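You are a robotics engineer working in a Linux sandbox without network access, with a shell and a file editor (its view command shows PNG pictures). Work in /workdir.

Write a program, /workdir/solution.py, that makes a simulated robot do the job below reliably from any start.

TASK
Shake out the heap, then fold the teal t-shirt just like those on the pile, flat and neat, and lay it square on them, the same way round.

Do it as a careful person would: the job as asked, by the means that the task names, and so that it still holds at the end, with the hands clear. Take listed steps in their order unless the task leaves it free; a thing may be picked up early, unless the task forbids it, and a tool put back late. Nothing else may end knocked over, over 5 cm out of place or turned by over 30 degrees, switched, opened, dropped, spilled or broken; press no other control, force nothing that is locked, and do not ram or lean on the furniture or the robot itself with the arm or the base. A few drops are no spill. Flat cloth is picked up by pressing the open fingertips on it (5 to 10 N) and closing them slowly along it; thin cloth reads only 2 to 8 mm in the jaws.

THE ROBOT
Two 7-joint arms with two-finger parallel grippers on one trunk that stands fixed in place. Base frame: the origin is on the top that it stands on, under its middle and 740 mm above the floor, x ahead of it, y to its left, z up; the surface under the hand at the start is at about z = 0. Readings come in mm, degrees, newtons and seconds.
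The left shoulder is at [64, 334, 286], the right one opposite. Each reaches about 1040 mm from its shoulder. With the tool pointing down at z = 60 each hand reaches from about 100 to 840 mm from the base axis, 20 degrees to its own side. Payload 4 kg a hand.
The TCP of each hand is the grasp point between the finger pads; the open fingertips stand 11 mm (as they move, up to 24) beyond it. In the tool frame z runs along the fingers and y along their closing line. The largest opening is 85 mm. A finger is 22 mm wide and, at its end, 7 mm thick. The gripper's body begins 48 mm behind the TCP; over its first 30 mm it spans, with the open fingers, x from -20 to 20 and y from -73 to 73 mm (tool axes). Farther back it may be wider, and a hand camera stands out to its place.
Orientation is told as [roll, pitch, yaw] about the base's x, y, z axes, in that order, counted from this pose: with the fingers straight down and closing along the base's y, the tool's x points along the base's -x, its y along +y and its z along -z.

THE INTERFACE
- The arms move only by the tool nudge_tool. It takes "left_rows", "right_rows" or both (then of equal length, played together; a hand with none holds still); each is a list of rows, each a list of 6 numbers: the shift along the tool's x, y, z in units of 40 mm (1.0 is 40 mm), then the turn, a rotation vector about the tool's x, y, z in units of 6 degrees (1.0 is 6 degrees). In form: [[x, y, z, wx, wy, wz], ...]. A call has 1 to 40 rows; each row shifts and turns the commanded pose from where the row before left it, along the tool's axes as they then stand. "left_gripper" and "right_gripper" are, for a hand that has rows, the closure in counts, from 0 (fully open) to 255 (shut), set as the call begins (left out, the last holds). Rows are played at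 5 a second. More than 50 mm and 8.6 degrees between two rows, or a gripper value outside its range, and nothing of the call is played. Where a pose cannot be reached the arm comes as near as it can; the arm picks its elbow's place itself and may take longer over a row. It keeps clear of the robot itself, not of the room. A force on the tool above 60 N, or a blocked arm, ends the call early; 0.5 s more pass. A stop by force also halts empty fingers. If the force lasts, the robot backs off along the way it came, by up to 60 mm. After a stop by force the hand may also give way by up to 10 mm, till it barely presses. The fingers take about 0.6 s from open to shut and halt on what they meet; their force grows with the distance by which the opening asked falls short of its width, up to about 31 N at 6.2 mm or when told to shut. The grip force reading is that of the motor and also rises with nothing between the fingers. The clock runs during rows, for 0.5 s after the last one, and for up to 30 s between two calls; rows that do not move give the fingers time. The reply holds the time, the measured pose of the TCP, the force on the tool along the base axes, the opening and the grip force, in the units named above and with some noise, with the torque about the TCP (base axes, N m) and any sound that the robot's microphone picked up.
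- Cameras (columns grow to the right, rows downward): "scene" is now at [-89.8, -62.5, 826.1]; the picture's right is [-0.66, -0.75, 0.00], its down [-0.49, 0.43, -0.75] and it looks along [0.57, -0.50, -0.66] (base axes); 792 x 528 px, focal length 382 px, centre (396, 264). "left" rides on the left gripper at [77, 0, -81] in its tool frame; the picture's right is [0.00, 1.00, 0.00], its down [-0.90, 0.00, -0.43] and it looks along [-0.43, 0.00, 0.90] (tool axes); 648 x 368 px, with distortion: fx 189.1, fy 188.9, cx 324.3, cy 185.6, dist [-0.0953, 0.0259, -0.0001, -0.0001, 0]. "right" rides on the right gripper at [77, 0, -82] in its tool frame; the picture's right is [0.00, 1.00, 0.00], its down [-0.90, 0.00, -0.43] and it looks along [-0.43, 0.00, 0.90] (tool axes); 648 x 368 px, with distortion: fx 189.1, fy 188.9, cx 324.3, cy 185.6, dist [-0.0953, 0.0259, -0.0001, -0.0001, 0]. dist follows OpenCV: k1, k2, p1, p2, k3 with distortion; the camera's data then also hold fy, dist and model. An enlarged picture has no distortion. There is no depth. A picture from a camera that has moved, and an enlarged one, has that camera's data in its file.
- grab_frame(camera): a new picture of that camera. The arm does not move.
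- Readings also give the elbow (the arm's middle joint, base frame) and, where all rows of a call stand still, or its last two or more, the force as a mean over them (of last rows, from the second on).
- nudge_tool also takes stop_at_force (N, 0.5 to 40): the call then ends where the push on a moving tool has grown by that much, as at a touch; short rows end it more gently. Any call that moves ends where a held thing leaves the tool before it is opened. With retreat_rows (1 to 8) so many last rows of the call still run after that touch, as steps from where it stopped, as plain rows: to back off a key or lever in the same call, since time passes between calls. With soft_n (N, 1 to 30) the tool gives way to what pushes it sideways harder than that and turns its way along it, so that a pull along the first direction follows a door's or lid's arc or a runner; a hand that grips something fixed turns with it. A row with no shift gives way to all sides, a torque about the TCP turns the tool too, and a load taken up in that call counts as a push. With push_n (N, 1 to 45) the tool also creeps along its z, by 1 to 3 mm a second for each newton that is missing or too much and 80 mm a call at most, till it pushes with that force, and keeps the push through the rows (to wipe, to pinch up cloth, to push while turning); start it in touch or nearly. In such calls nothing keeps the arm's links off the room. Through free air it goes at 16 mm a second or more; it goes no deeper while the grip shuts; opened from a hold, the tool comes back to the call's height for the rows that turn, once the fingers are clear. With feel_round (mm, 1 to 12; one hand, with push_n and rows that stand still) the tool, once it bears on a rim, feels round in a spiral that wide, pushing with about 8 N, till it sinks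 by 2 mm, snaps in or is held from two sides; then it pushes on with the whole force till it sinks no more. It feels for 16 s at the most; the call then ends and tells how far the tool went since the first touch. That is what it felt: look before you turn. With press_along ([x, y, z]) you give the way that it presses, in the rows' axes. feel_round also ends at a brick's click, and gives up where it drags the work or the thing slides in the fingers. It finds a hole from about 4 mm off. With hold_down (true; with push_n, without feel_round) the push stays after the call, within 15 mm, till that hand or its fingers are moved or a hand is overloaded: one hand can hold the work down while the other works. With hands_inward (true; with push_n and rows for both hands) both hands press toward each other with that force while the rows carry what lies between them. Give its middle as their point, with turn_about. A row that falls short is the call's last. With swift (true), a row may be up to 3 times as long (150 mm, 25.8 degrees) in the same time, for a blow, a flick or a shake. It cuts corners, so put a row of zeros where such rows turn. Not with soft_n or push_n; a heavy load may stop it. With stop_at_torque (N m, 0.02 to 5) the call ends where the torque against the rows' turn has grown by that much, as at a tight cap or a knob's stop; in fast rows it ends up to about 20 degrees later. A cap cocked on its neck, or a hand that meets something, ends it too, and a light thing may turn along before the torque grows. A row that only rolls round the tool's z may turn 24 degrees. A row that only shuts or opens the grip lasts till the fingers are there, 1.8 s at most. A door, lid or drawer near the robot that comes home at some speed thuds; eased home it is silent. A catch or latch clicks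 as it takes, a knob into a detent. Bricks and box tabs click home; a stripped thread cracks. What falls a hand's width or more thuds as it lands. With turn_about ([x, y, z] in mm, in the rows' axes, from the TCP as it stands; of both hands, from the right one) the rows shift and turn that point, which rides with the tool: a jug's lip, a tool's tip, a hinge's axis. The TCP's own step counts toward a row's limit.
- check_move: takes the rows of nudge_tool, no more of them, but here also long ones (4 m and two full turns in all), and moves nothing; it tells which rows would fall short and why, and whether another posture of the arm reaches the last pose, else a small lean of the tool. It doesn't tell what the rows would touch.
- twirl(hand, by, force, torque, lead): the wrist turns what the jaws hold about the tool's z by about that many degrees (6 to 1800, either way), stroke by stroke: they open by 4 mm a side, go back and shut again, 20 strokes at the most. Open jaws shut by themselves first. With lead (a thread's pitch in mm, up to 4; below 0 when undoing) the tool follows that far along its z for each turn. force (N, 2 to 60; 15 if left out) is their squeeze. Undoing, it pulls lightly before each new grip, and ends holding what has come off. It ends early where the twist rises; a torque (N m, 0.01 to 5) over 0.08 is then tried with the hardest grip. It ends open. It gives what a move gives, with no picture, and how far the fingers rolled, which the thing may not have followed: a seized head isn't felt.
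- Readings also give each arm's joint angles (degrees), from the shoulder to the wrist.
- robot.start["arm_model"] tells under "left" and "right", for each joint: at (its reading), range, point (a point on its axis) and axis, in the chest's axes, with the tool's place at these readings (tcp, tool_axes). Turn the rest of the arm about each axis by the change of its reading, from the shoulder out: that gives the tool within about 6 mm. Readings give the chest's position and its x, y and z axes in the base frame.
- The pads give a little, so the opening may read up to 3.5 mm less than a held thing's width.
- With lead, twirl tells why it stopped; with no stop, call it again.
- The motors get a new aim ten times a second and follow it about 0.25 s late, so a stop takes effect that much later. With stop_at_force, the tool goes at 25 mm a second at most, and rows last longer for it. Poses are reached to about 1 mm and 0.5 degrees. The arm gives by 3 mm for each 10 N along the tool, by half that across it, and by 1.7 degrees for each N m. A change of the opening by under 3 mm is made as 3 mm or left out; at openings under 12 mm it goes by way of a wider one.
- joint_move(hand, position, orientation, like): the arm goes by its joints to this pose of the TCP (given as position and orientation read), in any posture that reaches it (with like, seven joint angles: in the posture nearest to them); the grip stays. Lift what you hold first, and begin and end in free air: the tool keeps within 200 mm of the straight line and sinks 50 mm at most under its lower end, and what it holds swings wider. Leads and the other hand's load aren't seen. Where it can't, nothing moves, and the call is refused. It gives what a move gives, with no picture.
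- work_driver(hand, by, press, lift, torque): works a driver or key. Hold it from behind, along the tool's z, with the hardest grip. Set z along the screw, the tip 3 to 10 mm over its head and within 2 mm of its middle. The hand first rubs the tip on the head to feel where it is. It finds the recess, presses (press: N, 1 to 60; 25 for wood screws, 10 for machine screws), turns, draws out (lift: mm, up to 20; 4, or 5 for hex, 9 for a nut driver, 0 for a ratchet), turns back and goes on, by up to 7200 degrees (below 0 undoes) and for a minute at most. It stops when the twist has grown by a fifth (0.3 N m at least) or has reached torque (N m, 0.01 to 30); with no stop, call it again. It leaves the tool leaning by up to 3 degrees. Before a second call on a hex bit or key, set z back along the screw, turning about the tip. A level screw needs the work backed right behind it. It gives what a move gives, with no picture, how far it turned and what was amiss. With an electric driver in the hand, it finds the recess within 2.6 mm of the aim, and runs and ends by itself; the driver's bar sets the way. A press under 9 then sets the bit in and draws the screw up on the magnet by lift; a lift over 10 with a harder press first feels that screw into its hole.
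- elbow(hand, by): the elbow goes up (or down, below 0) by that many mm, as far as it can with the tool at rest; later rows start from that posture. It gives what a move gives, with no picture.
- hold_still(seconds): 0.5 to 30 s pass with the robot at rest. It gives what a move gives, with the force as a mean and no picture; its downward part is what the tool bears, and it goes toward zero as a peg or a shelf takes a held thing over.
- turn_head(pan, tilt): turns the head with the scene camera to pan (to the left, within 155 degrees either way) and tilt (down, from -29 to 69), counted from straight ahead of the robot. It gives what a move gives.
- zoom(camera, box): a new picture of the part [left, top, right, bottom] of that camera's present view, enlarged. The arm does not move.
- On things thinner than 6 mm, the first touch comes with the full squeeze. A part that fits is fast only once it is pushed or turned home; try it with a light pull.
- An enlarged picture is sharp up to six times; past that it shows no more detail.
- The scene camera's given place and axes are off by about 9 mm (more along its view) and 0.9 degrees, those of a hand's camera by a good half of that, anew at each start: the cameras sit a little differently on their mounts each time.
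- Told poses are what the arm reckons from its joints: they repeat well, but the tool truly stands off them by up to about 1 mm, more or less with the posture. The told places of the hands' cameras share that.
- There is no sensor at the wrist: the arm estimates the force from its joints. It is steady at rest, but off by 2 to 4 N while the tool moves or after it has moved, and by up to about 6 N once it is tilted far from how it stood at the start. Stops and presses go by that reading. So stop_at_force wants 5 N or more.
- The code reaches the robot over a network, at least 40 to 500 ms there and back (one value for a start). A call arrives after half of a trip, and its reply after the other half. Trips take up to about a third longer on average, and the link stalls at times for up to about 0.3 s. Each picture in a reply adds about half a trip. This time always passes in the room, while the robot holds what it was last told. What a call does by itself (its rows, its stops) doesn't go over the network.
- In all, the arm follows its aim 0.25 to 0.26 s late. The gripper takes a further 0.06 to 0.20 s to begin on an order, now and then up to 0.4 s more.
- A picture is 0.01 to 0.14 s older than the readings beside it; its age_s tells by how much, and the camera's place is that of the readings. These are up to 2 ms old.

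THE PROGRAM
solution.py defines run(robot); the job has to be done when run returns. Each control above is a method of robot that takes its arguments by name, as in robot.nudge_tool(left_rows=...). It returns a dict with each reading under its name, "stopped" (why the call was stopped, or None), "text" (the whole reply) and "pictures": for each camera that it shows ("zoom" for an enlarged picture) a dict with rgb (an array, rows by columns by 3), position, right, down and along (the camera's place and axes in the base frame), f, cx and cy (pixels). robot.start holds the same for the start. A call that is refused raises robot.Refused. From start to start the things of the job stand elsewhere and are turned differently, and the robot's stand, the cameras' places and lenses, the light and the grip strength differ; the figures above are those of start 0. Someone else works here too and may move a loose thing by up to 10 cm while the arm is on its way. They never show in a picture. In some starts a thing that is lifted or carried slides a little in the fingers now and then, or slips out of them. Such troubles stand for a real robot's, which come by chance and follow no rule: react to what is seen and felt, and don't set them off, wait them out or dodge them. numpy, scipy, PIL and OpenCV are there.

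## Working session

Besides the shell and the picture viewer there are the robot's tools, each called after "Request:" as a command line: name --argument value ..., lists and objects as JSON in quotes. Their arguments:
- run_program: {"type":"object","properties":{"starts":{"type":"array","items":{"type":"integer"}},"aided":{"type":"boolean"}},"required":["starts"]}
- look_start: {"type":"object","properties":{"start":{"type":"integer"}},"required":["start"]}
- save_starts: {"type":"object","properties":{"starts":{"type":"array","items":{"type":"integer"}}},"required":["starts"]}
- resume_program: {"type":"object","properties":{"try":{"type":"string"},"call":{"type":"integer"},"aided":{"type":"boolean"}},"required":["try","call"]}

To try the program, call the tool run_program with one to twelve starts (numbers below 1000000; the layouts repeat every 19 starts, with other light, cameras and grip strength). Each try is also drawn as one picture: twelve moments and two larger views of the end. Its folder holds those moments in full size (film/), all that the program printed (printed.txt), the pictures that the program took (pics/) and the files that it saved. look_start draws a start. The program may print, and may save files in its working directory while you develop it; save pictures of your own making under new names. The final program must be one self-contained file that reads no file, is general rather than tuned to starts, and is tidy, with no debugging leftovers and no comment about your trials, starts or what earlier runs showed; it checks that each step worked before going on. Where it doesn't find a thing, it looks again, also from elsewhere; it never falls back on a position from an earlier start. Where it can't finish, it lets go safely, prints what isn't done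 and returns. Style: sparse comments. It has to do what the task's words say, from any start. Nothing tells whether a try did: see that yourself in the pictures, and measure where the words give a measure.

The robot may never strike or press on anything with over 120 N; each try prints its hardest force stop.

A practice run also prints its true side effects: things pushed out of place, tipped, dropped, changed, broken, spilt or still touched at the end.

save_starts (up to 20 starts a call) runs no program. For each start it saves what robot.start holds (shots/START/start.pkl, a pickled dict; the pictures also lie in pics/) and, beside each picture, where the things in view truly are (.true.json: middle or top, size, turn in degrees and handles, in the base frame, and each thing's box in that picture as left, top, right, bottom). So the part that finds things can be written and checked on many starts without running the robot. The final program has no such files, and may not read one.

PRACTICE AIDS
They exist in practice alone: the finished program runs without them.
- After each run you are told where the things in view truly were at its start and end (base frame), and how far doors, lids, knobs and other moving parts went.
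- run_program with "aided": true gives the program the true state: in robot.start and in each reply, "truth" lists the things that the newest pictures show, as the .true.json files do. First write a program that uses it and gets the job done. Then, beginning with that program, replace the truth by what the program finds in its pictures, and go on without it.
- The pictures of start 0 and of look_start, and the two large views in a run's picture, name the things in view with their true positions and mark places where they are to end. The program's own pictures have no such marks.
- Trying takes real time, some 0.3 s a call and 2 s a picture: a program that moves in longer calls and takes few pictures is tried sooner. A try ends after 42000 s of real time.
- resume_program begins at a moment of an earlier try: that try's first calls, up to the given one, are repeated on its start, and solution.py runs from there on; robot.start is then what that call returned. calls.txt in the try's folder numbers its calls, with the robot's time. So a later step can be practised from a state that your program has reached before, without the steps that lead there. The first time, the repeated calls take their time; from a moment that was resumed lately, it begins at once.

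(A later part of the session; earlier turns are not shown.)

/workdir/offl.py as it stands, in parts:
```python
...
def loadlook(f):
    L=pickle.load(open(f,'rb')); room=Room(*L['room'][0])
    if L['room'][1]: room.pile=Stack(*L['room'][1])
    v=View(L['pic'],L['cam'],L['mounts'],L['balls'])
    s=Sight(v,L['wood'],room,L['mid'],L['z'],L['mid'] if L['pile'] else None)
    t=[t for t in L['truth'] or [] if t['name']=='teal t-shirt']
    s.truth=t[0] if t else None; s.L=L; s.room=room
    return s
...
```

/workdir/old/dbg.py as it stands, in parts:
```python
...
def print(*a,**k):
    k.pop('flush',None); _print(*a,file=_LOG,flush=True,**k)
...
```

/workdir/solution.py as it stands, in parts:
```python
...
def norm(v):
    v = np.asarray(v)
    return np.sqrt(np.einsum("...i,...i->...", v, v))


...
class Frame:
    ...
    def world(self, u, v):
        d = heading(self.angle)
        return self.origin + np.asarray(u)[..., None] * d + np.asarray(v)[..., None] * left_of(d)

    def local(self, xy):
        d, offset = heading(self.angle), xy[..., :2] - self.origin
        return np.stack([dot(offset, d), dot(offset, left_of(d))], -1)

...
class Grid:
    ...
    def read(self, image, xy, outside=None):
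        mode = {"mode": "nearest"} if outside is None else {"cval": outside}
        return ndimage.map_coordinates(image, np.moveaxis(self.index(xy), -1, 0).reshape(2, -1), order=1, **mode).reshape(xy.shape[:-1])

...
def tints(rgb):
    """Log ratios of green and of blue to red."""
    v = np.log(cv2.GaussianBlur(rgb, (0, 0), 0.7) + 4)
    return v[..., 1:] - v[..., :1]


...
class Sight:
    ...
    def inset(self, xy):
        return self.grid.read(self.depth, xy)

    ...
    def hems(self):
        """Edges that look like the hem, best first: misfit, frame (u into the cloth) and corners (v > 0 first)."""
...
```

```bash
cd /workdir && grep -n "check_move" runs/003_start0/solution.py | head -5; head -c 2500 runs/003_start0/printed.txt; python3 - <<'E'
exec(open('/workdir/offl.py').read())
import glob
# outline bias against the true corners
for f in ('runs/026_start2/look06.pkl','runs/026_start10/look06.pkl','runs/026_start10/look07.pkl','runs/026_start0/look08.pkl','runs/026_start2/look09.pkl'):
    s=loadlook(f); h=s.hems()[0]; C=np.array(s.truth['own_corners'][:2])
    print(f,norm(h[2][0]-h[2][1]).round(),norm(C[0]-C[1]).round(),h[1].local(C).round(),s.inset(C[:,:2]))
    t=tints(s.rgb)-s.L['wood']
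    line=h[1].world(np.arange(-12,13,2.),np.zeros(13)+30)
    print(np.array([s.grid.read(t[...,k],line) for k in (0,1)]+[s.grid.read(s.rgb[...,k],line)/100 for k in range(3)]).round(2).tolist())
E
```

```text
31:    r=robot.check_move(left_rows=[[0,0,0.5,0,0,0]]*4)
33:    r=robot.check_move(left_rows=[[-5,0,0,0,0,0]]*4)
[{'name': 'teal t-shirt', 'centre': [622.0, -431.0, 32.0], 'corners': [[734.0, -440.0, 4.0], [534.0, -338.0, 9.0], [513.0, -425.0, 2.0], [724.0, -496.0, 4.0]], 'top_z': 112.0, 'own_corners': [[693.0, -396.0, 1.0], [629.0, -431.0, 1.0], [540.0, -356.0, 1.0], [701.0, -481.0, 1.0]], 'lies_open': 0.2, 'neck': [535.0, -439.0, 5.0]}, {'name': 'folded teal t-shirt', 'centre': [420.0, 12.0, 31.0], 'size': [189.0, 229.0, 21.0], 'yaw': 159.0, 'tilt': 0, 'foot_top_z': [21.0, 42.0]}, {'name': 'folded teal t-shirt', 'centre': [419.0, 2.0, 10.0], 'size': [189.0, 229.0, 21.0], 'yaw': 157.0, 'tilt': 0, 'foot_top_z': [-2.0, 22.0]}]
taken ['stopped', 'text', 'taken', 'truth', 'pictures']
{'position': array([-91.1, -39.6, 804.9]), 'right': array([-0.4984, -0.867 ,  0.    ]), 'down': array([-0.7103,  0.4083, -0.5734]), 'along': array([ 0.4971, -0.2858, -0.8193]), 'f': 1440.4, 'cx': 418.6, 'cy': 558.2, 'age_s': 0.122, 'rgb': (528, 792, 3)}
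{'position': array([-80.6,   1.7, 804.9]), 'right': array([ 0.0219, -0.9998,  0.    ]), 'down': array([-0.8191, -0.0179, -0.5734]), 'along': array([ 0.5733,  0.0126, -0.8193]), 'f': 1440.4, 'cx': 396.0, 'cy': 215.0, 'age_s': 0.104, 'rgb': (528, 792, 3)}
{'position': array([380.3, -49.2, 453.1]), 'right': array([-1.4e-03,  1.0e+00, -1.0e-04]), 'down': array([0.901 , 0.0013, 0.4337]), 'along': array([ 4.337e-01,  5.000e-04, -9.010e-01]), 'f': 404.2, 'cx': 239.6, 'cy': 362.2, 'age_s': 0.109, 'rgb': (372, 648, 3)}
time_s: 16.6
left_position: [458.6, -48.6, 292.6]
left_orientation: [0.0, -0.1, 0.1]
left_contact_force: [2.4, -0.8, 1.6]
left_wrist_torque: [0.18, 0.22, 0.1]
left_opening: 85.3
left_finger_force: 0.0
left_joint angles: [43.6, 34.2, 0.2, 61.6, 0.0, 84.1, 136.4]
left_elbow: [235.0, 171.0, 634.0]
right_position: [433.2, -595.1, 311.9]
right_orientation: [0.0, 0.0, 0.1]
right_contact_force: [0.0, -0.4, -0.4]
right_wrist_torque: [0.01, 0.0, 0.04]
right_opening: 85.3
right_finger_force: 0.1
right_joint angles: [-20.2, 21.1, 22.8, 80.6, -8.1, 79.9, -136.9]
right_elbow: [202.0, -389.1, 676.9]
left joints allow a turn about the tool's z of: [50.0, -340.0]
chest position: [0.1, 0.1, 285.6]
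chest axes: [[1.0, 0.0, 0.0], [0.0, 1.0, 0.0], [0.0, 0.0, 1.0]]
head pan, tilt: [1.3, 55.0] []
{'stopped': None, 'text': 'every row is in reach', 'every row is in reach': '', 'truth': [{'name': 'teal t-shirt', 'centre': [622.0, -431.0, 32.0], 'corners': [[734.0, -440.0, 4.0], [534.0, -338.0, 9.0], [513.0, -425.0, 2.0], [724.0, -496.0, 4.0]], 'top_z': 112.0, 'runs/026_start2/look06.pkl 300.0 309.0 [[  -8. -156.]
 [  -2.  153.]] [-9.2 -2.5]
[[0.019999999552965164, 0.11999999731779099, 0.33000001311302185, 0.550000011920929, 0.6700000166893005, 0.7099999785423279, 0.7099999785423279, 0.6899999976158142, 0.6700000166893005, 0.6499999761581421, 0.6700000166893005, 0.6899999976158142, 0.699999988079071], [0.03999999910593033, 0.2199999988079071, 0.5299999713897705, 0.8100000023841858, 0.9599999785423279, 1.0099999904632568, 1.0099999904632568, 0.9900000095367432, 0.9599999785423279, 0.9399999976158142, 0.9700000286102295, 1.0, 1.0099999904632568], [1.1699999570846558, 1.0299999713897705, 0.8299999833106995, 0.6600000262260437, 0.6000000238418579, 0.5799999833106995, 0.5699999928474426, 0.5899999737739563, 0.5899999737739563, 0.6100000143051147, 0.5699999928474426, 0.5600000023841858, 0.5699999928474426], [0.9200000166893005, 0.8799999952316284, 0.9100000262260437, 0.949999988079071, 0.9700000286102295, 0.949999988079071, 0.9399999976158142, 0.949999988079071, 0.9200000166893005, 0.9100000262260437, 0.8899999856948853, 0.9100000262260437, 0.9200000166893005], [0.6800000071525574, 0.7099999785423279, 0.8299999833106995, 0.9399999976158142, 0.9599999785423279, 0.9599999785423279, 0.9599999785423279, 0.9599999785423279, 0.9200000166893005, 0.9100000262260437, 0.8999999761581421, 0.9300000071525574, 0.949999988079071]]
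runs/026_start10/look06.pkl 298.0 309.0 [[  -3.  155.]
 [  -3. -154.]] [-5.8 -4.5]
[[0.009999999776482582, 0.07999999821186066, 0.25, 0.49000000953674316, 0.6600000262260437, 0.7099999785423279, 0.7200000286102295, 0.7099999785423279, 0.699999988079071, 0.6899999976158142, 0.699999988079071, 0.7099999785423279, 0.7099999785423279], [0.029999999329447746, 0.15000000596046448, 0.4099999964237213, 0.7400000095367432, 0.949999988079071, 1.0099999904632568, 1.0199999809265137, 1.0099999904632568, 0.9900000095367432, 0.9900000095367432, 1.0, 1.0099999904632568, 1.0099999904632568], [1.159999966621399, 1.100000023841858, 0.8500000238418579, 0.6000000238418579, 0.5199999809265137, 0.5099999904632568, 0.5099999904632568, 0.5299999713897705, 0.5299999713897705, 0.5299999713897705, 0.5, 0.5199999809265137, 0.5299999713897705], [0.9200000166893005, 0.9399999976158142, 0.8700000047683716, 0.8399999737739563, 0.8600000143051147, 0.8799999952316284, 0.8700000047683716, 0.8899999856948853, 0.8799999952316284, 0.8700000047683716, 0.8399999737739563, 0.8799999952316284, 0.8899999856948853], [0.7300000190734863, 0.7799999713897705, 0.8100000023841858, 0.8600000143051147, 0.9200000166893005, 0.9399999976158142, 0.9399999976158142, 0.949999988079071, 0.9399999976158142, 0.9200000166893005, 0.8999999761581421, 0.9399999976158142, 0.949999988079071]]
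runs/026_start10/look07.pkl 303.0 309.0 [[  -4.  156.]
 [  -5. -152.]] [-5.5 -4.3]
[[0.0, 0.029999999329447746, 0.12999999523162842, 0.2800000011920929, 0.4399999976158142, 0.5699999928474426, 0.6499999761581421, 0.699999988079071, 0.7200000286102295, 0.7300000190734863, 0.75, 0.75, 0.7300000190734863], [0.029999999329447746, 0.09000000357627869, 0.23999999463558197, 0.47999998927116394, 0.699999988079071, 0.8500000238418579, 0.9399999976158142, 1.0, 1.0199999809265137, 1.0299999713897705, 1.0399999618530273, 1.0499999523162842, 1.0499999523162842], [1.0700000524520874, 0.9800000190734863, 0.8600000143051147, 0.7300000190734863, 0.6200000047683716, 0.5400000214576721, 0.5099999904632568, 0.49000000953674316, 0.5, 0.49000000953674316, 0.46000000834465027, 0.41999998688697815, 0.41999998688697815], [0.8500000238418579, 0.7900000214576721, 0.7799999713897705, 0.7900000214576721, 0.8199999928474426, 0.800000011920929, 0.8199999928474426, 0.8500000238418579, 0.8500000238418579, 0.8500000238418579, 0.8199999928474426, 0.7599999904632568, 0.7400000095367432], [0.6800000071525574, 0.6499999761581421, 0.6700000166893005, 0.7599999904632568, 0.8299999833106995, 0.8299999833106995, 0.8600000143051147, 0.8899999856948853, 0.9200000166893005, 0.8999999761581421, 0.8600000143051147, 0.8100000023841858, 0.8100000023841858]]
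runs/026_start0/look08.pkl 298.0 311.0 [[  -9. -155.]
 [   3.  155.]] [-10.   -3.1]
[[0.6100000143051147, 0.6499999761581421, 0.6800000071525574, 0.7099999785423279, 0.7200000286102295, 0.7300000190734863, 0.7400000095367432, 0.7400000095367432, 0.7400000095367432, 0.7400000095367432, 0.7300000190734863, 0.7300000190734863, 0.7300000190734863], [0.8999999761581421, 0.949999988079071, 0.9800000190734863, 1.0099999904632568, 1.0199999809265137, 1.0399999618530273, 1.0499999523162842, 1.0499999523162842, 1.0499999523162842, 1.0499999523162842, 1.0399999618530273, 1.0399999618530273, 1.0399999618530273], [0.4300000071525574, 0.4300000071525574, 0.41999998688697815, 0.41999998688697815, 0.4300000071525574, 0.41999998688697815, 0.4099999964237213, 0.4000000059604645, 0.4099999964237213, 0.4000000059604645, 0.4099999964237213, 0.4300000071525574, 0.41999998688697815], [0.6899999976158142, 0.6899999976158142, 0.699999988079071, 0.7300000190734863, 0.7599999904632568, 0.75, 0.7300000190734863, 0.7200000286102295, 0.7200000286102295, 0.7200000286102295, 0.7300000190734863, 0.75, 0.75], [0.7300000190734863, 0.7400000095367432, 0.75, 0.7799999713897705, 0.8100000023841858, 0.8100000023841858, 0.7900000214576721, 0.7799999713897705, 0.7799999713897705, 0.7799999713897705, 0.7900000214576721, 0.8100000023841858, 0.8100000023841858]]
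runs/026_start2/look09.pkl 301.0 315.0 [[  -4.  158.]
 [  -0. -157.]] [-7.  -5.2]
[[0.05000000074505806, 0.18000000715255737, 0.38999998569488525, 0.6000000238418579, 0.699999988079071, 0.7099999785423279, 0.699999988079071, 0.699999988079071, 0.6899999976158142, 0.6800000071525574, 0.6899999976158142, 0.7099999785423279, 0.7200000286102295], [0.07999999821186066, 0.2800000011920929, 0.5899999737739563, 0.8600000143051147, 0.9800000190734863, 1.0099999904632568, 1.0099999904632568, 1.0, 0.9900000095367432, 0.9800000190734863, 0.9900000095367432, 1.0099999904632568, 1.0199999809265137], [0.9700000286102295, 0.8500000238418579, 0.7200000286102295, 0.6100000143051147, 0.550000011920929, 0.5299999713897705, 0.5600000023841858, 0.5600000023841858, 0.550000011920929, 0.5299999713897705, 0.5400000214576721, 0.550000011920929, 0.5600000023841858], [0.7799999713897705, 0.7799999713897705, 0.8500000238418579, 0.9100000262260437, 0.9100000262260437, 0.8700000047683716, 0.9100000262260437, 0.8999999761581421, 0.8899999856948853, 0.8399999737739563, 0.8700000047683716, 0.9100000262260437, 0.9399999976158142], [0.5799999833106995, 0.6299999952316284, 0.7699999809265137, 0.8899999856948853, 0.8999999761581421, 0.8899999856948853, 0.9399999976158142, 0.9100000262260437, 0.8899999856948853, 0.8399999737739563, 0.8700000047683716, 0.9300000071525574, 0.949999988079071]]
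```

```bash
cd /workdir && ls && wc -l src/*.py dbg.py exp.py && cat src/a_kin.py
```

```text
__pycache__
dbg.py
exp.py
kin0.py
lg.sh
lib0.py
lk.py
mk.sh
offl.py
old
pics
piles.pkl
rooms.pkl
runs
sheet.py
shots
sites.pkl
solution.py
src
start0
t1.py
t2.py
t3.py
t4.py
t5.py
t6.py
t7.py
t8.py
t9.py
v
vis.py
  189 src/a_kin.py
  337 src/b_plan.py
  208 src/c_see.py
  223 src/d_moves.py
  178 src/e_rig.py
  120 src/f_shape.py
  143 src/g_job.py
   73 dbg.py
   24 exp.py
 1495 total
import math

import cv2
import numpy as np
from scipy import ndimage, optimize
from scipy.spatial.transform import Rotation

HANDS = ("left", "right")
OTHER = {"left": "right", "right": "left"}
UP = np.array([0.0, 0.0, 1.0])
TOOL_DOWN = np.diag([-1.0, 1.0, -1.0])
POST = np.array([[0.0, 0.0, 0.0], [-160.0, 0.0, 760.0]])
HEAD = np.array([-160.0, 0.0, 830.0])
POST_FOOT = np.array([[-65.0, 0.0], [50.0, 0.0]])


class Failed(Exception):
    pass


def norm(v):
    v = np.asarray(v)
    return np.sqrt(np.einsum("...i,...i->...", v, v))


def cross(a, b):
    return a[..., [1, 2, 0]] * b[..., [2, 0, 1]] - a[..., [2, 0, 1]] * b[..., [1, 2, 0]]


def dot(a, b):
    return (a * b).sum(-1)


def excess(value, scale):
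    return (np.maximum(value, 0) / scale) ** 2


def unit(v):
    v = np.asarray(v, float)
    return v / np.maximum(norm(v), 1e-9)[..., None]


def heading(a):
    return np.stack([np.cos(a), np.sin(a)], -1)


def bearing(v):
    return np.arctan2(v[..., 1], v[..., 0])


def left_of(v):
    return np.stack([-v[..., 1], v[..., 0]], -1)


def wrap(a):
    return (a + np.pi) % (2 * np.pi) - np.pi


def at(xy, z):
    xy = np.asarray(xy, float)[..., :2]
    return np.concatenate([xy, np.broadcast_to(z, xy.shape[:-1])[..., None]], -1)


def spin(axis, a):
    a = np.asarray(a, float)
    i, j = (axis + 1) % 3, (axis + 2) % 3
    R = np.zeros(a.shape + (3, 3))
    R[..., axis, axis] = 1
    R[..., i, i] = R[..., j, j] = np.cos(a)
    R[..., j, i] = np.sin(a)
    R[..., i, j] = -R[..., j, i]
    return R


def attitude(a):
    """Tool axes from (yaw, lean about the closing line, lean across it)."""
    a = np.asarray(a, float)
    return spin(2, a[..., 0]) @ spin(1, a[..., 1]) @ spin(0, a[..., 2]) @ TOOL_DOWN


def attitude_of(R):
    M = R @ TOOL_DOWN
    a = np.array([math.atan2(M[1, 0], M[0, 0]), -math.asin(np.clip(M[2, 0], -1, 1)), math.atan2(M[2, 1], M[2, 2])])
    return a


def rotvec(R):
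    return Rotation.from_matrix(R.reshape(-1, 3, 3)).as_rotvec().reshape(R.shape[:-2] + (3,))


def rotmat(w):
    return Rotation.from_rotvec(w.reshape(-1, 3)).as_matrix().reshape(w.shape[:-1] + (3, 3))


def segment_distance(p, a, b):
    p, b = p - a, b - a
    t = np.clip(np.einsum("...i,...i->...", p, b) / np.maximum(dot(b, b), 1e-9), 0, 1)
    return norm(p - t[..., None] * b)


class Arm:
    """Kinematics of one arm; every method takes batches."""

    LINK_BALLS = [(1, 3, 0.3, 55), (1, 3, 0.55, 50), (1, 3, 0.8, 55), (1, 3, 1.0, 72),
                  (3, 5, 0.35, 50), (3, 5, 0.7, 50), (3, 5, 1.0, 66)]
    TOOL_BALLS = [(0, 0, -230, 48), (0, 0, -165, 48), (55, 0, -160, 35), (0, 0, -105, 42), (77, 25, -88, 22),
                  (77, -25, -88, 22), (0, 42, -62, 24), (0, -42, -62, 24), (0, 0, -25, 20)]
    RADII = np.array([b[3] for b in LINK_BALLS + TOOL_BALLS], np.float32)

    def __init__(self, model, chest):
        R, t, points, axes = np.eye(3), np.zeros(3), [], []
        for p, a, q in zip(np.array(model["point"]) + chest, unit(model["axis"]), np.radians(model["at"])):
            points.append(R @ p + t)
            axes.append(R @ a)
            back = rotmat(-q * a)
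            t, R = t + R @ (p - back @ p), R @ back
        self.points = np.array(points)
        self.axis = np.abs(axes).argmax(1)
        self.sign = np.sign(np.array(axes)[range(7), self.axis])
        self.tcp = R @ (np.array(model["tcp"]) + chest) + t
        self.axes = np.round(R @ np.array(model["tool_axes"]).T)
        self.low, self.high = np.radians(model["range"]).T
        self.shoulder = np.r_[self.points[0, :2], self.points[1, 2]]
        self.upper, self.fore = np.diff(self.points[[1, 3, 5], 2])
        self.hand = self.tcp[2] - self.points[5, 2]

    def forward(self, q):
        """TCP, tool axes, and the joints' places and axes."""
        steps = np.diff(np.vstack([self.points, self.tcp]), axis=0)
        cos, sin = np.cos(q)[..., None], np.sin(self.sign * q)[..., None]
        frame = [np.broadcast_to(e, q.shape[:-1] + (3,)) for e in np.eye(3)]
        p = np.broadcast_to(self.points[0], q.shape[:-1] + (3,))
        joints, axes = [], []
        for k, axis in enumerate(self.axis):
            joints.append(p)
            axes.append(frame[axis] * self.sign[k])
            i, j, c, s = (axis + 1) % 3, (axis + 2) % 3, cos[..., k, :], sin[..., k, :]
            frame[i], frame[j] = c * frame[i] + s * frame[j], c * frame[j] - s * frame[i]
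            p = p + sum(e * step for e, step in zip(frame, steps[k]) if abs(step) > 0.3)
        return p, np.stack(frame, -1) @ self.axes, np.stack(joints, -2), np.stack(axes, -2)

    def inverse(self, p, R, twist, flip=False, rounds=3):
        """Joint angles for a pose, with the third joint at twist, and by how much they miss it."""
        goal = p - self.hand * R[..., 2] - self.shoulder
        twist = np.broadcast_to(twist, goal.shape[:-1])
        aim = goal
        for _ in range(rounds):
            bend = np.arccos(np.clip((norm(aim) ** 2 - self.upper ** 2 - self.fore ** 2) / (2 * self.upper * self.fore), -1, 1))
            a, b = self.fore * np.sin(bend) * np.cos(twist), self.fore * np.sin(bend) * np.sin(twist)
            r = np.sqrt(np.maximum(aim[..., 0] ** 2 + aim[..., 1] ** 2 - b * b, 0))
            lift = np.arctan2(r, aim[..., 2]) - np.arctan2(a, self.upper + self.fore * np.cos(bend))
            turn = wrap(bearing(aim) - np.arctan2(b, r))
            fore = spin(2, turn) @ spin(1, lift) @ spin(2, twist) @ spin(1, bend)
            M = np.swapaxes(fore, -1, -2) @ R @ self.axes.T
            side = np.where((M[..., 0, 2] < 0) != flip, -1.0, 1.0)
            q = np.stack([turn, lift, twist, bend, np.arctan2(side * M[..., 1, 2], side * M[..., 0, 2]),
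                          side * np.arccos(np.clip(M[..., 2, 2], -1, 1)),
                          np.arctan2(side * M[..., 2, 1], -side * M[..., 2, 0])], -1) * self.sign
            miss = p - self.forward(q)[0]
            aim = aim + miss
        return q, norm(miss)

    def follow(self, q, p, R):
        """The joints' way along poses (..., n, 3): the robot takes the least joint motion."""
        way = []
        for k in range(p.shape[-2]):
            here, frame, joints, axes = self.forward(q)
            turn = 0.5 * cross(np.swapaxes(frame, -1, -2), np.swapaxes(R[..., k, :, :], -1, -2)).sum(-2)
            e = np.concatenate([(p[..., k, :] - here) / 400, turn], -1)
            J = np.concatenate([cross(axes, here[..., None, :] - joints) / 400, axes], -1)
            step = J @ np.linalg.solve(np.swapaxes(J, -1, -2) @ J + 5e-4 * np.eye(6), e[..., None])
            q = q + np.clip(step[..., 0], -0.5, 0.5)
            way.append(q)
        way = np.stack(way, -2)
        return way, norm(self.forward(way)[0] - p)

    def balls(self, q):
        p, R, joints, _ = self.forward(q)
        links = [joints[..., a, :] * (1 - t) + joints[..., b, :] * t for a, b, t, _ in self.LINK_BALLS]
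        tool = p[..., None, :] + np.array(self.TOOL_BALLS, float)[:, :3] @ np.swapaxes(R, -1, -2)
        return np.concatenate([np.stack(links, -2), tool], -2).astype(np.float32)

    def slack(self, q):
        return np.degrees(np.minimum(q - self.low, self.high - q).min(-1))


def gap_between(a, b, radii_a=Arm.RADII, radii_b=Arm.RADII):
    square = dot(a, a)[..., :, None] + dot(b, b)[..., None, :] - 2 * a @ np.swapaxes(b, -1, -2)
    return (np.sqrt(np.abs(square)) - radii_a[:, None] - radii_b).min((-1, -2))
```

```bash
cd /workdir && cat src/b_plan.py
```

```text
class Frame:
    """A place and a direction u on the table (or a batch of them); v runs to the left of u."""

    def __init__(self, origin, angle):
        self.origin, self.angle = np.asarray(origin, float), np.asarray(angle, float)

    def __getitem__(self, i):
        return Frame(self.origin[i], self.angle[i])

    def world(self, u, v):
        d = heading(self.angle)
        return self.origin + np.asarray(u)[..., None] * d + np.asarray(v)[..., None] * left_of(d)

    def local(self, xy):
        d, offset = heading(self.angle), xy[..., :2] - self.origin
        return np.stack([dot(offset, d), dot(offset, left_of(d))], -1)

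    def moved(self, u=0.0, v=0.0, turn=0.0):
        return Frame(self.world(u, v), self.angle + turn)

    def key(self, u, v, z, turn=0.0, play=None, speed=230.0):
        return Key(at(self.world(u, v), z), self.angle + np.radians(turn), play, speed)


class Stack(Frame):
    """A folded shirt or a pile: the origin is the middle of the collar end, u points away from the fold."""

    def __init__(self, origin, angle, length, width, height):
        super().__init__(origin, angle)
        self.length, self.width, self.height = length, width, height
        self.middle = self.world(-length / 2, 0)

    def distance(self, xy):
        d = np.abs(self.local(xy) + (self.length / 2, 0)) - (self.length / 2, self.width / 2)
        return norm(np.maximum(d, 0)) + np.minimum(d.max(-1), 0)


class Room:
    """The table top, the walls along it and the pile on it."""

    def __init__(self, middle, axes, half, walls):
        self.middle, self.axes, self.half, self.walls = middle, axes, half, walls
        self.pile = None

    def inside(self, xy):
        return (self.half - np.abs((xy[..., :2] - self.middle) @ self.axes.T)).min(-1)

    def from_wall(self, xy):
        d = np.full(xy.shape[:-1], 1e3)
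        for normal, offset in self.walls:
            d = np.minimum(d, offset - xy[..., :2] @ normal)
        return d

    def from_pile(self, xy):
        return np.full(xy.shape[:-1], 1e3) if self.pile is None else self.pile.distance(xy)


FINGER_TIP = 24.0
FINGER_HALF = 11.0
HAND_CAMERA, FREE_VIEW = np.array([77.0, 0.0, -81.0]), np.array([-0.14, 0.0, 0.99])
JOINT_WEIGHTS = np.array([1.5, 1.5, 1.0, 1.0, 0.6, 0.6, 0.5])
PINCH, SET_DOWN, LOOSE, FREE = (10, 35, 14), (20, 50, 30), (45, 85, 60), (150, 85, 60)


def tcp_for(tip, R):
    """TCP that puts the shut fingertips at tip, whose z is that of their lowest corner."""
    return tip - FINGER_TIP * R[..., 2] + FINGER_HALF * np.abs(R[..., 2, 0])[..., None] * UP


def tip_of(p, R):
    return p + FINGER_TIP * R[..., 2] - FINGER_HALF * np.abs(R[..., 2, 0])[..., None] * UP


class Key:
    """A point of the fingertips' way, with the heading of the edge that they hold.

    play bounds the hand's turn, lean and roll there in degrees; without it the hand goes over from the keys around.
    """

    def __init__(self, tip, yaw, play=None, speed=230.0):
        self.tip, self.yaw, self.play, self.speed = np.asarray(tip, float), yaw, play, speed


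class Stroke:
    """Fingertip points with their attitudes, and the joints' way through them."""

    def __init__(self, keys, angles, way, cost, fault):
        self.keys, self.angles, self.way, self.cost, self.fault = keys, angles, way, cost, fault
        self.tips = np.array([k.tip for k in keys])


def steps(counts):
    """Weights of the keys along a way with counts[i] even steps from key i to key i + 1."""
    s = np.concatenate([[0.0]] + [i + np.arange(1, n + 1) / n for i, n in enumerate(counts)])
    return np.maximum(1 - np.abs(s[:, None] - np.arange(len(counts) + 1)), 0)


def knot_weights(keys):
    """Share of each key with play in the attitude at every key, and those plays."""
    knots = [i for i, k in enumerate(keys) if k.play is not None]
    weights = np.array([np.interp(range(len(keys)), knots, e) for e in np.eye(len(knots))]).T
    return weights, np.radians([keys[i].play for i in knots]), knots


class Search:
    """A population of attitudes for one hand's keys."""

    SIZE, ELITE = 120, 10

    def __init__(self, planner, hand, keys, counts, partner, begin):
        self.planner, self.hand, self.keys, self.begin = planner, hand, keys, begin
        self.tips, self.yaws = np.array([k.tip for k in keys]), np.unwrap([k.yaw for k in keys])
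        self.steps = steps(counts)
        self.blend, self.play, knots = knot_weights(keys)
        self.best, rng = None, planner.rng
        guess = planner.easy_lean(hand, self.tips[knots], self.yaws[knots], partner if partner is None else partner[knots])
        spread = rng.uniform(0.05, 0.6, (self.SIZE, 1, 1))
        self.x = np.clip(guess / np.maximum(self.play, 1e-6), -1, 1) + spread * rng.normal(size=(self.SIZE,) + self.play.shape)
        self.twist, self.flips = rng.normal(0, 0.45, self.SIZE), rng.random((self.SIZE, 2)) < (0.5, 0.12)
        self.noise = 0.22

    def advance(self, others):
        arm, rng = self.planner.arms[self.hand], self.planner.rng
        self.x = self.x.clip(-1, 1)
        offsets = self.x * self.play
        if self.begin:
            q, first = self.begin
            self.flips[:, 0] = abs(wrap(first[0] - self.yaws[0])) > np.pi / 2
        sign = np.where(self.flips[:, :1], -1.0, 1.0)
        if self.begin:
            offsets[:, 0] = wrap(first[0] - self.yaws[0] - np.pi * self.flips[0, 0]), first[1] * sign[0, 0], first[2] * sign[0, 0]
        angles = self.blend @ offsets
        angles = np.stack([angles[..., 0] + self.yaws + np.pi * self.flips[:, :1], sign * angles[..., 1], sign * angles[..., 2]], -1)
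        R = attitude(self.steps @ angles)
        p = tcp_for(self.steps @ self.tips, R)
        q, short = (np.tile(q, (self.SIZE, 1)), np.zeros(self.SIZE)) if self.begin else arm.inverse(p[:, 0], R[:, 0], self.twist, self.flips[:, 1])
        way, miss = arm.follow(q, p, R)
        fault, tight = self.planner.judge(self.hand, way, miss, others)
        fault[:, 0] = 0 if self.begin else fault[:, 0] + np.maximum(short - 2, 0) / 4
        local = 6 * fault + 2 * (fault > 0) + tight + 0.2 * way[..., 2] ** 2 + 0.08 * way[..., 4] ** 2
        own = (self.x ** 2 * np.sqrt(self.play)).sum(-1) * 0.4
        cost = 0.5 * (local.max(-1) + local.mean(-1)) + own.mean(-1) + 0.05 * np.abs(np.diff(offsets, axis=1)).sum((-1, -2))
        order = np.argsort(cost)
        i = order[0]
        self.best = Stroke(self.keys, angles[i], way[i], cost[i], fault[i].max())
        self.balls = arm.balls(way[i])
        share = self.steps @ self.blend
        near = local @ (share / share.sum(0)) + own + 0.1 * cost[:, None]
        pick = rng.choice(order[:self.ELITE], self.SIZE)
        pick[0] = i
        mixed = np.argsort(near, 0)[rng.integers(0, self.ELITE, near.shape), np.arange(near.shape[1])]
        parents = np.where(np.arange(self.SIZE)[:, None] % 2, mixed, pick[:, None])
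        noise = self.noise * rng.uniform(0.2, 1.6, self.SIZE) * (np.arange(self.SIZE) > 0)
        self.x = self.x[parents, np.arange(near.shape[1])] + noise[:, None, None] * rng.normal(size=self.x.shape)
        self.twist = self.twist[pick] + noise * rng.normal(size=self.SIZE)
        self.flips = self.flips[pick] ^ (rng.random(self.flips.shape) < noise[:, None] * (0.8, 0.2))
        self.noise *= 0.85


class Plan(dict):
    """The strokes of the hands that take part."""

    @property
    def cost(self):
        return sum(s.cost for s in self.values())

    @property
    def fault(self):
        return max(s.fault for s in self.values())


class Planner:
    def __init__(self, start):
        chest = np.array(start["chest position"], float)
        self.arms = {h: Arm(start["arm_model"][h], chest) for h in HANDS}
        self.room = None
        self.rng = np.random.default_rng(0)

    def from_robot(self, xy):
        """Distance on the table from the robot's three feet."""
        bases = [norm(xy[..., :2] - arm.shoulder[:2]) - 50 for arm in self.arms.values()]
        return np.min(bases + [segment_distance(xy[..., :2], *POST_FOOT) - 36], 0)

    def clearance(self, hand, balls):
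        r = Arm.RADII
        free = [(segment_distance(balls, *POST) - r - 40).min(-1), (norm(balls[..., :7, :] - HEAD) - r[:7] - 130).min(-1)]
        for h, arm in self.arms.items():
            d = balls - arm.shoulder.astype(np.float32)
            d[..., 2] = np.maximum(d[..., 2], 0)
            free.append((norm(d) - r - 62)[..., 4 if h == hand else 0:].min(-1))
        free.append(gap_between(balls[..., 7:, :], balls[..., :3, :], r[7:], r[:3]))
        if self.room:
            floor = np.where(self.room.from_pile(balls) < r / 2, self.room.pile.height if self.room.pile else 0.0, 0.0)
            above = np.maximum(balls[..., 2] - floor, -self.room.inside(balls)) - r
            free += [above[..., :-1].min(-1), (self.room.from_wall(balls) - r - 12).min(-1)]
        return np.min(free, 0)

    def judge(self, hand, way, miss, others=None):
        """Fault (0 where the arm can be) and discomfort along joint ways (..., n, 7)."""
        arm = self.arms[hand]
        balls = arm.balls(way)
        slack, free = arm.slack(way), self.clearance(hand, balls)
        if others is not None:
            free = np.minimum(free, gap_between(balls, others) - 6)
        straight = np.degrees(np.abs(way[..., 3]))
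        jump = np.degrees(np.abs(np.diff(way, axis=-2, prepend=way[..., :1, :])).max(-1))
        fault = (np.maximum(1.5 - slack, 0) + np.maximum(-free, 0) / 4 + np.maximum(miss - 15, 0) / 4
                 + np.maximum(14 - straight, 0) / 2 + np.maximum(jump - 45, 0) / 4)
        return fault, np.minimum(excess(10 - slack, 10) + excess(25 - free, 25) + excess(32 - straight, 20), 4)

    def easy_lean(self, hand, tips, yaws, partner):
        """Turn, lean and roll that bring the wrist to where the arm is at ease."""
        offset = tips[:, :2] - self.arms[hand].shoulder[:2]
        r, height = norm(offset), tips[:, 2] + 334 - self.arms[hand].shoulder[2]
        lean = np.radians(np.arange(0, 91, 5))[:, None]
        fits = np.hypot(r - 334 * np.sin(lean), height - 334 * (1 - np.cos(lean))) < 670 + 40 * np.sin(lean)
        inward = np.where(fits.any(0), np.sin(lean[fits.argmax(0), 0]), 1) - np.maximum(310 - r, 0) / 334
        shift = -inward[:, None] * unit(offset)
        if partner is not None:
            apart = tips[:, :2] - partner[:, :2]
            shift = shift + unit(apart) * np.maximum(230 - norm(apart), 0)[:, None] / 668
        d = heading(yaws)
        return np.arcsin(np.stack([0 * r, dot(shift, d), -dot(shift, left_of(d))], -1).clip(-1, 1))

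    def solve(self, goals, begin=None, still=None, rounds=5):
        """Attitudes for the keys of one or both hands. begin: their joints and attitudes now; still: balls to keep off."""
        tips = {h: np.array([k.tip for k in keys]) for h, keys in goals.items()}
        turns = [np.abs(np.diff(np.unwrap([k.yaw for k in keys]))) * 170 for keys in goals.values()]
        counts = np.ceil(np.max([norm(np.diff(t, axis=0)) for t in tips.values()] + turns, 0) / 60).astype(int).clip(2)
        searches = {h: Search(self, h, keys, counts, tips.get(OTHER[h]), begin and begin[h]) for h, keys in goals.items()}
        for turn in range(2 * rounds):
            for h, search in searches.items():
                other = searches.get(OTHER[h])
                search.advance(other.balls if other and other.best else still)
            plan = Plan({h: s.best for h, s in searches.items()})
            if (turn >= rounds - 1 and plan.fault == 0) or (turn >= 2 and plan.fault > 60 / turn):
                break
        return plan

    def strain(self, goals):
        """A quick guess at how hard batches of keys are to reach."""
        total, lines = 0.0, []
        for h, keys in goals.items():
            along = steps([2] * (len(keys) - 1))
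            blend, play, _ = knot_weights(keys)
            play = np.degrees(along @ blend @ play)
            tips = along @ np.stack(np.broadcast_arrays(*[k.tip for k in keys]), -2)
            yaws = np.stack(np.broadcast_arrays(*[k.yaw for k in keys]), -1) @ along.T
            xy, shoulder = tips[..., :2], self.arms[h].shoulder[:2]
            r, way = norm(xy - shoulder), bearing(xy - shoulder)
            give = np.hypot(play[:, 1] * np.cos(way - yaws), play[:, 2] * np.sin(way - yaws))
            post = np.stack([-0.21 * (tips[..., 2] + 300), 0 * r], -1)
            cost = (excess(np.hypot(r, tips[..., 2] + 48) - 670, 50 + 3.5 * give) + excess(310 - r, 50 + 2.5 * give)
                    + excess(140 - segment_distance(xy, post, 0 * post), 40 + give) + excess(130 - segment_distance(post, shoulder, xy), 110)
                    + excess(190 - norm(xy - self.arms[OTHER[h]].shoulder[:2]), 70) + excess(110 - self.room.from_wall(xy), 50)
                    + excess(np.degrees(np.abs(np.unwrap(way))) - 165, 25))
            total = total + cost.max(-1)
            lines.append((xy, shoulder, xy - 150 * unit(xy - shoulder)))
        if len(lines) == 2:
            apart = np.minimum(*[segment_distance(a[0], b[1], b[2]) for a, b in (lines, lines[::-1])])
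            crossed = np.all([dot(left_of(a[0] - a[1]), b[0] - a[1]) * dot(left_of(a[0] - a[1]), b[1] - a[1]) < 0 for a, b in (lines, lines[::-1])], 0)
            total = total + excess(170 - np.where(crossed, -apart, apart), 110).max(-1)
        return total

    def route(self, hand, q, goal, others, floor):
        """Fault and tool poses of a way from joints q to those of goal through free air."""
        arm, best = self.arms[hand], None
        ends = arm.forward(np.stack([q, goal]))[0]
        s = np.linspace(0, 1, 41)[:, None]
        via = ((q + goal) / 2)[None]
        for size, spread in ((1, 0.0), (60, 0.35), (120, 0.8), (80, 0.3), (80, 0.2)):
            via = via + self.rng.normal(0, spread, (size, 7)) * (1, 0.7, 0.6, 0.8, 0.6, 0.8, 0.5)
            via = np.clip(via, arm.low + 0.1, arm.high - 0.1)
            joints = q + s * (goal - q) + np.sin(np.pi * s) ** 0.7 * (via - (q + goal) / 2)[:, None]
            p, R = arm.forward(joints)[:2]
            way, miss = arm.follow(joints[:, 0], p, R)
            fault, tight = (c[:, 3:].max(-1) for c in self.judge(hand, way, miss, others))
            lowest = np.minimum(floor, np.min([e[2] + 0.7 * norm(p - e) for e in ends], 0) - 3)
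            fault = fault + np.maximum(lowest - p[..., 2], 0).max(-1) / 4
            cost = 10 * fault + 3 * (fault > 0) + tight + 0.3 * norm(np.diff(way, axis=1)).sum(-1) + 0.5 * norm(way[:, -1] - goal)
            i = cost.argmin()
            if best is None or cost[i] < best[0]:
                best = cost[i], fault[i], p[i], R[i], via[i:i + 1]
            via = best[4]
            if best[1] == 0 and (tight[i] < 1 or size > 60):
                break
        return best[1:4]

    def postures(self, hand, p, angles):
        """Joints for a batch of tool poses, with their balls and their cost."""
        arm = self.arms[hand]
        q, miss = arm.inverse(p, attitude(angles), self.rng.normal(0, 0.3, len(p)))
        fault, tight = self.judge(hand, q[:, None], 5 * miss[:, None])
        return q, arm.balls(q), (50 * (fault > 0) + fault + 2 * tight)[:, 0] + 0.3 * (q[:, 2] ** 2 + q[:, 4] ** 2) + excess(np.abs(q[:, 6]) - 2, 1)

    def aside(self, hand, q, others, sight=None, must=False):
        """A posture near q that keeps off the balls others and out of a sight (eye, points)."""
        n, arm = 500, self.arms[hand]
        p = at(arm.shoulder[:2] + heading(self.rng.uniform(-3, 3, n)) * self.rng.uniform(280, 480, (n, 1)), self.rng.uniform(230, 480, n))
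        options, balls, cost = self.postures(hand, p, self.rng.normal(0, (9, 0.15, 0.15), (n, 3)))
        if not must and arm.forward(q)[0][2] > 90:
            options, balls, cost = np.vstack([options, q]), np.vstack([balls, arm.balls(q)[None]]), np.r_[cost, 0]
        cost = cost + 0.5 * norm((options - q) * JOINT_WEIGHTS) + 3 * excess(60 - gap_between(balls[:, None], others).min(-1), 40)
        if sight:
            cost = cost + 30 * hidden(balls, Arm.RADII + 35, *sight)
        return options[cost.argmin()]

    def viewpoint(self, hand, q, points):
        """Cost and posture for a look from above at the points with the hand's camera, and the camera's place."""
        n, target = 700, points.mean(0)
        angles = self.rng.normal(0, (9, 0.17, 0.17), (n, 3))
        R = attitude(angles)
        ray, far = R @ FREE_VIEW, self.rng.uniform(520, 640, n)
        eye = target - far[:, None] * ray
        options, balls, cost = self.postures(hand, eye - R @ HAND_CAMERA, angles)
        fixed = fixed_balls(self.arms)
        across = (points - eye[:, None]) @ R
        cut = (np.abs(np.arctan2(-across[..., 0], across[..., 2]) - 0.14) > 0.46).mean(-1)
        covered = hidden(balls[:, :7], Arm.RADII[:7] + 20, eye, points) + hidden(fixed[:, :3], fixed[:, 3], eye, points) + cut
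        cost = cost + 30 * covered + (norm(ray[:, :2]) / 0.2) ** 2 + 0.3 * norm((options - q) * JOINT_WEIGHTS)
        i = cost.argmin()
        return cost[i], options[i], eye[i]


def fixed_balls(arms):
    """Balls (x, y, z, radius) that cover the post and the arms' bases."""
    balls = [np.r_[POST[0] + t * (POST[1] - POST[0]), 32] for t in np.linspace(0, 0.8, 18)]
    balls += [np.r_[x, 0, 10, 42] for x in (-55, -15, 25, 50)]
    return np.array(balls + [np.r_[arm.shoulder[:2], z, 58] for arm in arms.values() for z in np.linspace(0, 230, 7)])


def hidden(balls, radii, eye, points):
    """Share of the points that the balls hide from the eye."""
    d = segment_distance(balls[..., :, None, :], eye[..., None, None, :], points)
    return (d < radii[:, None]).any(-2).mean(-1)
```

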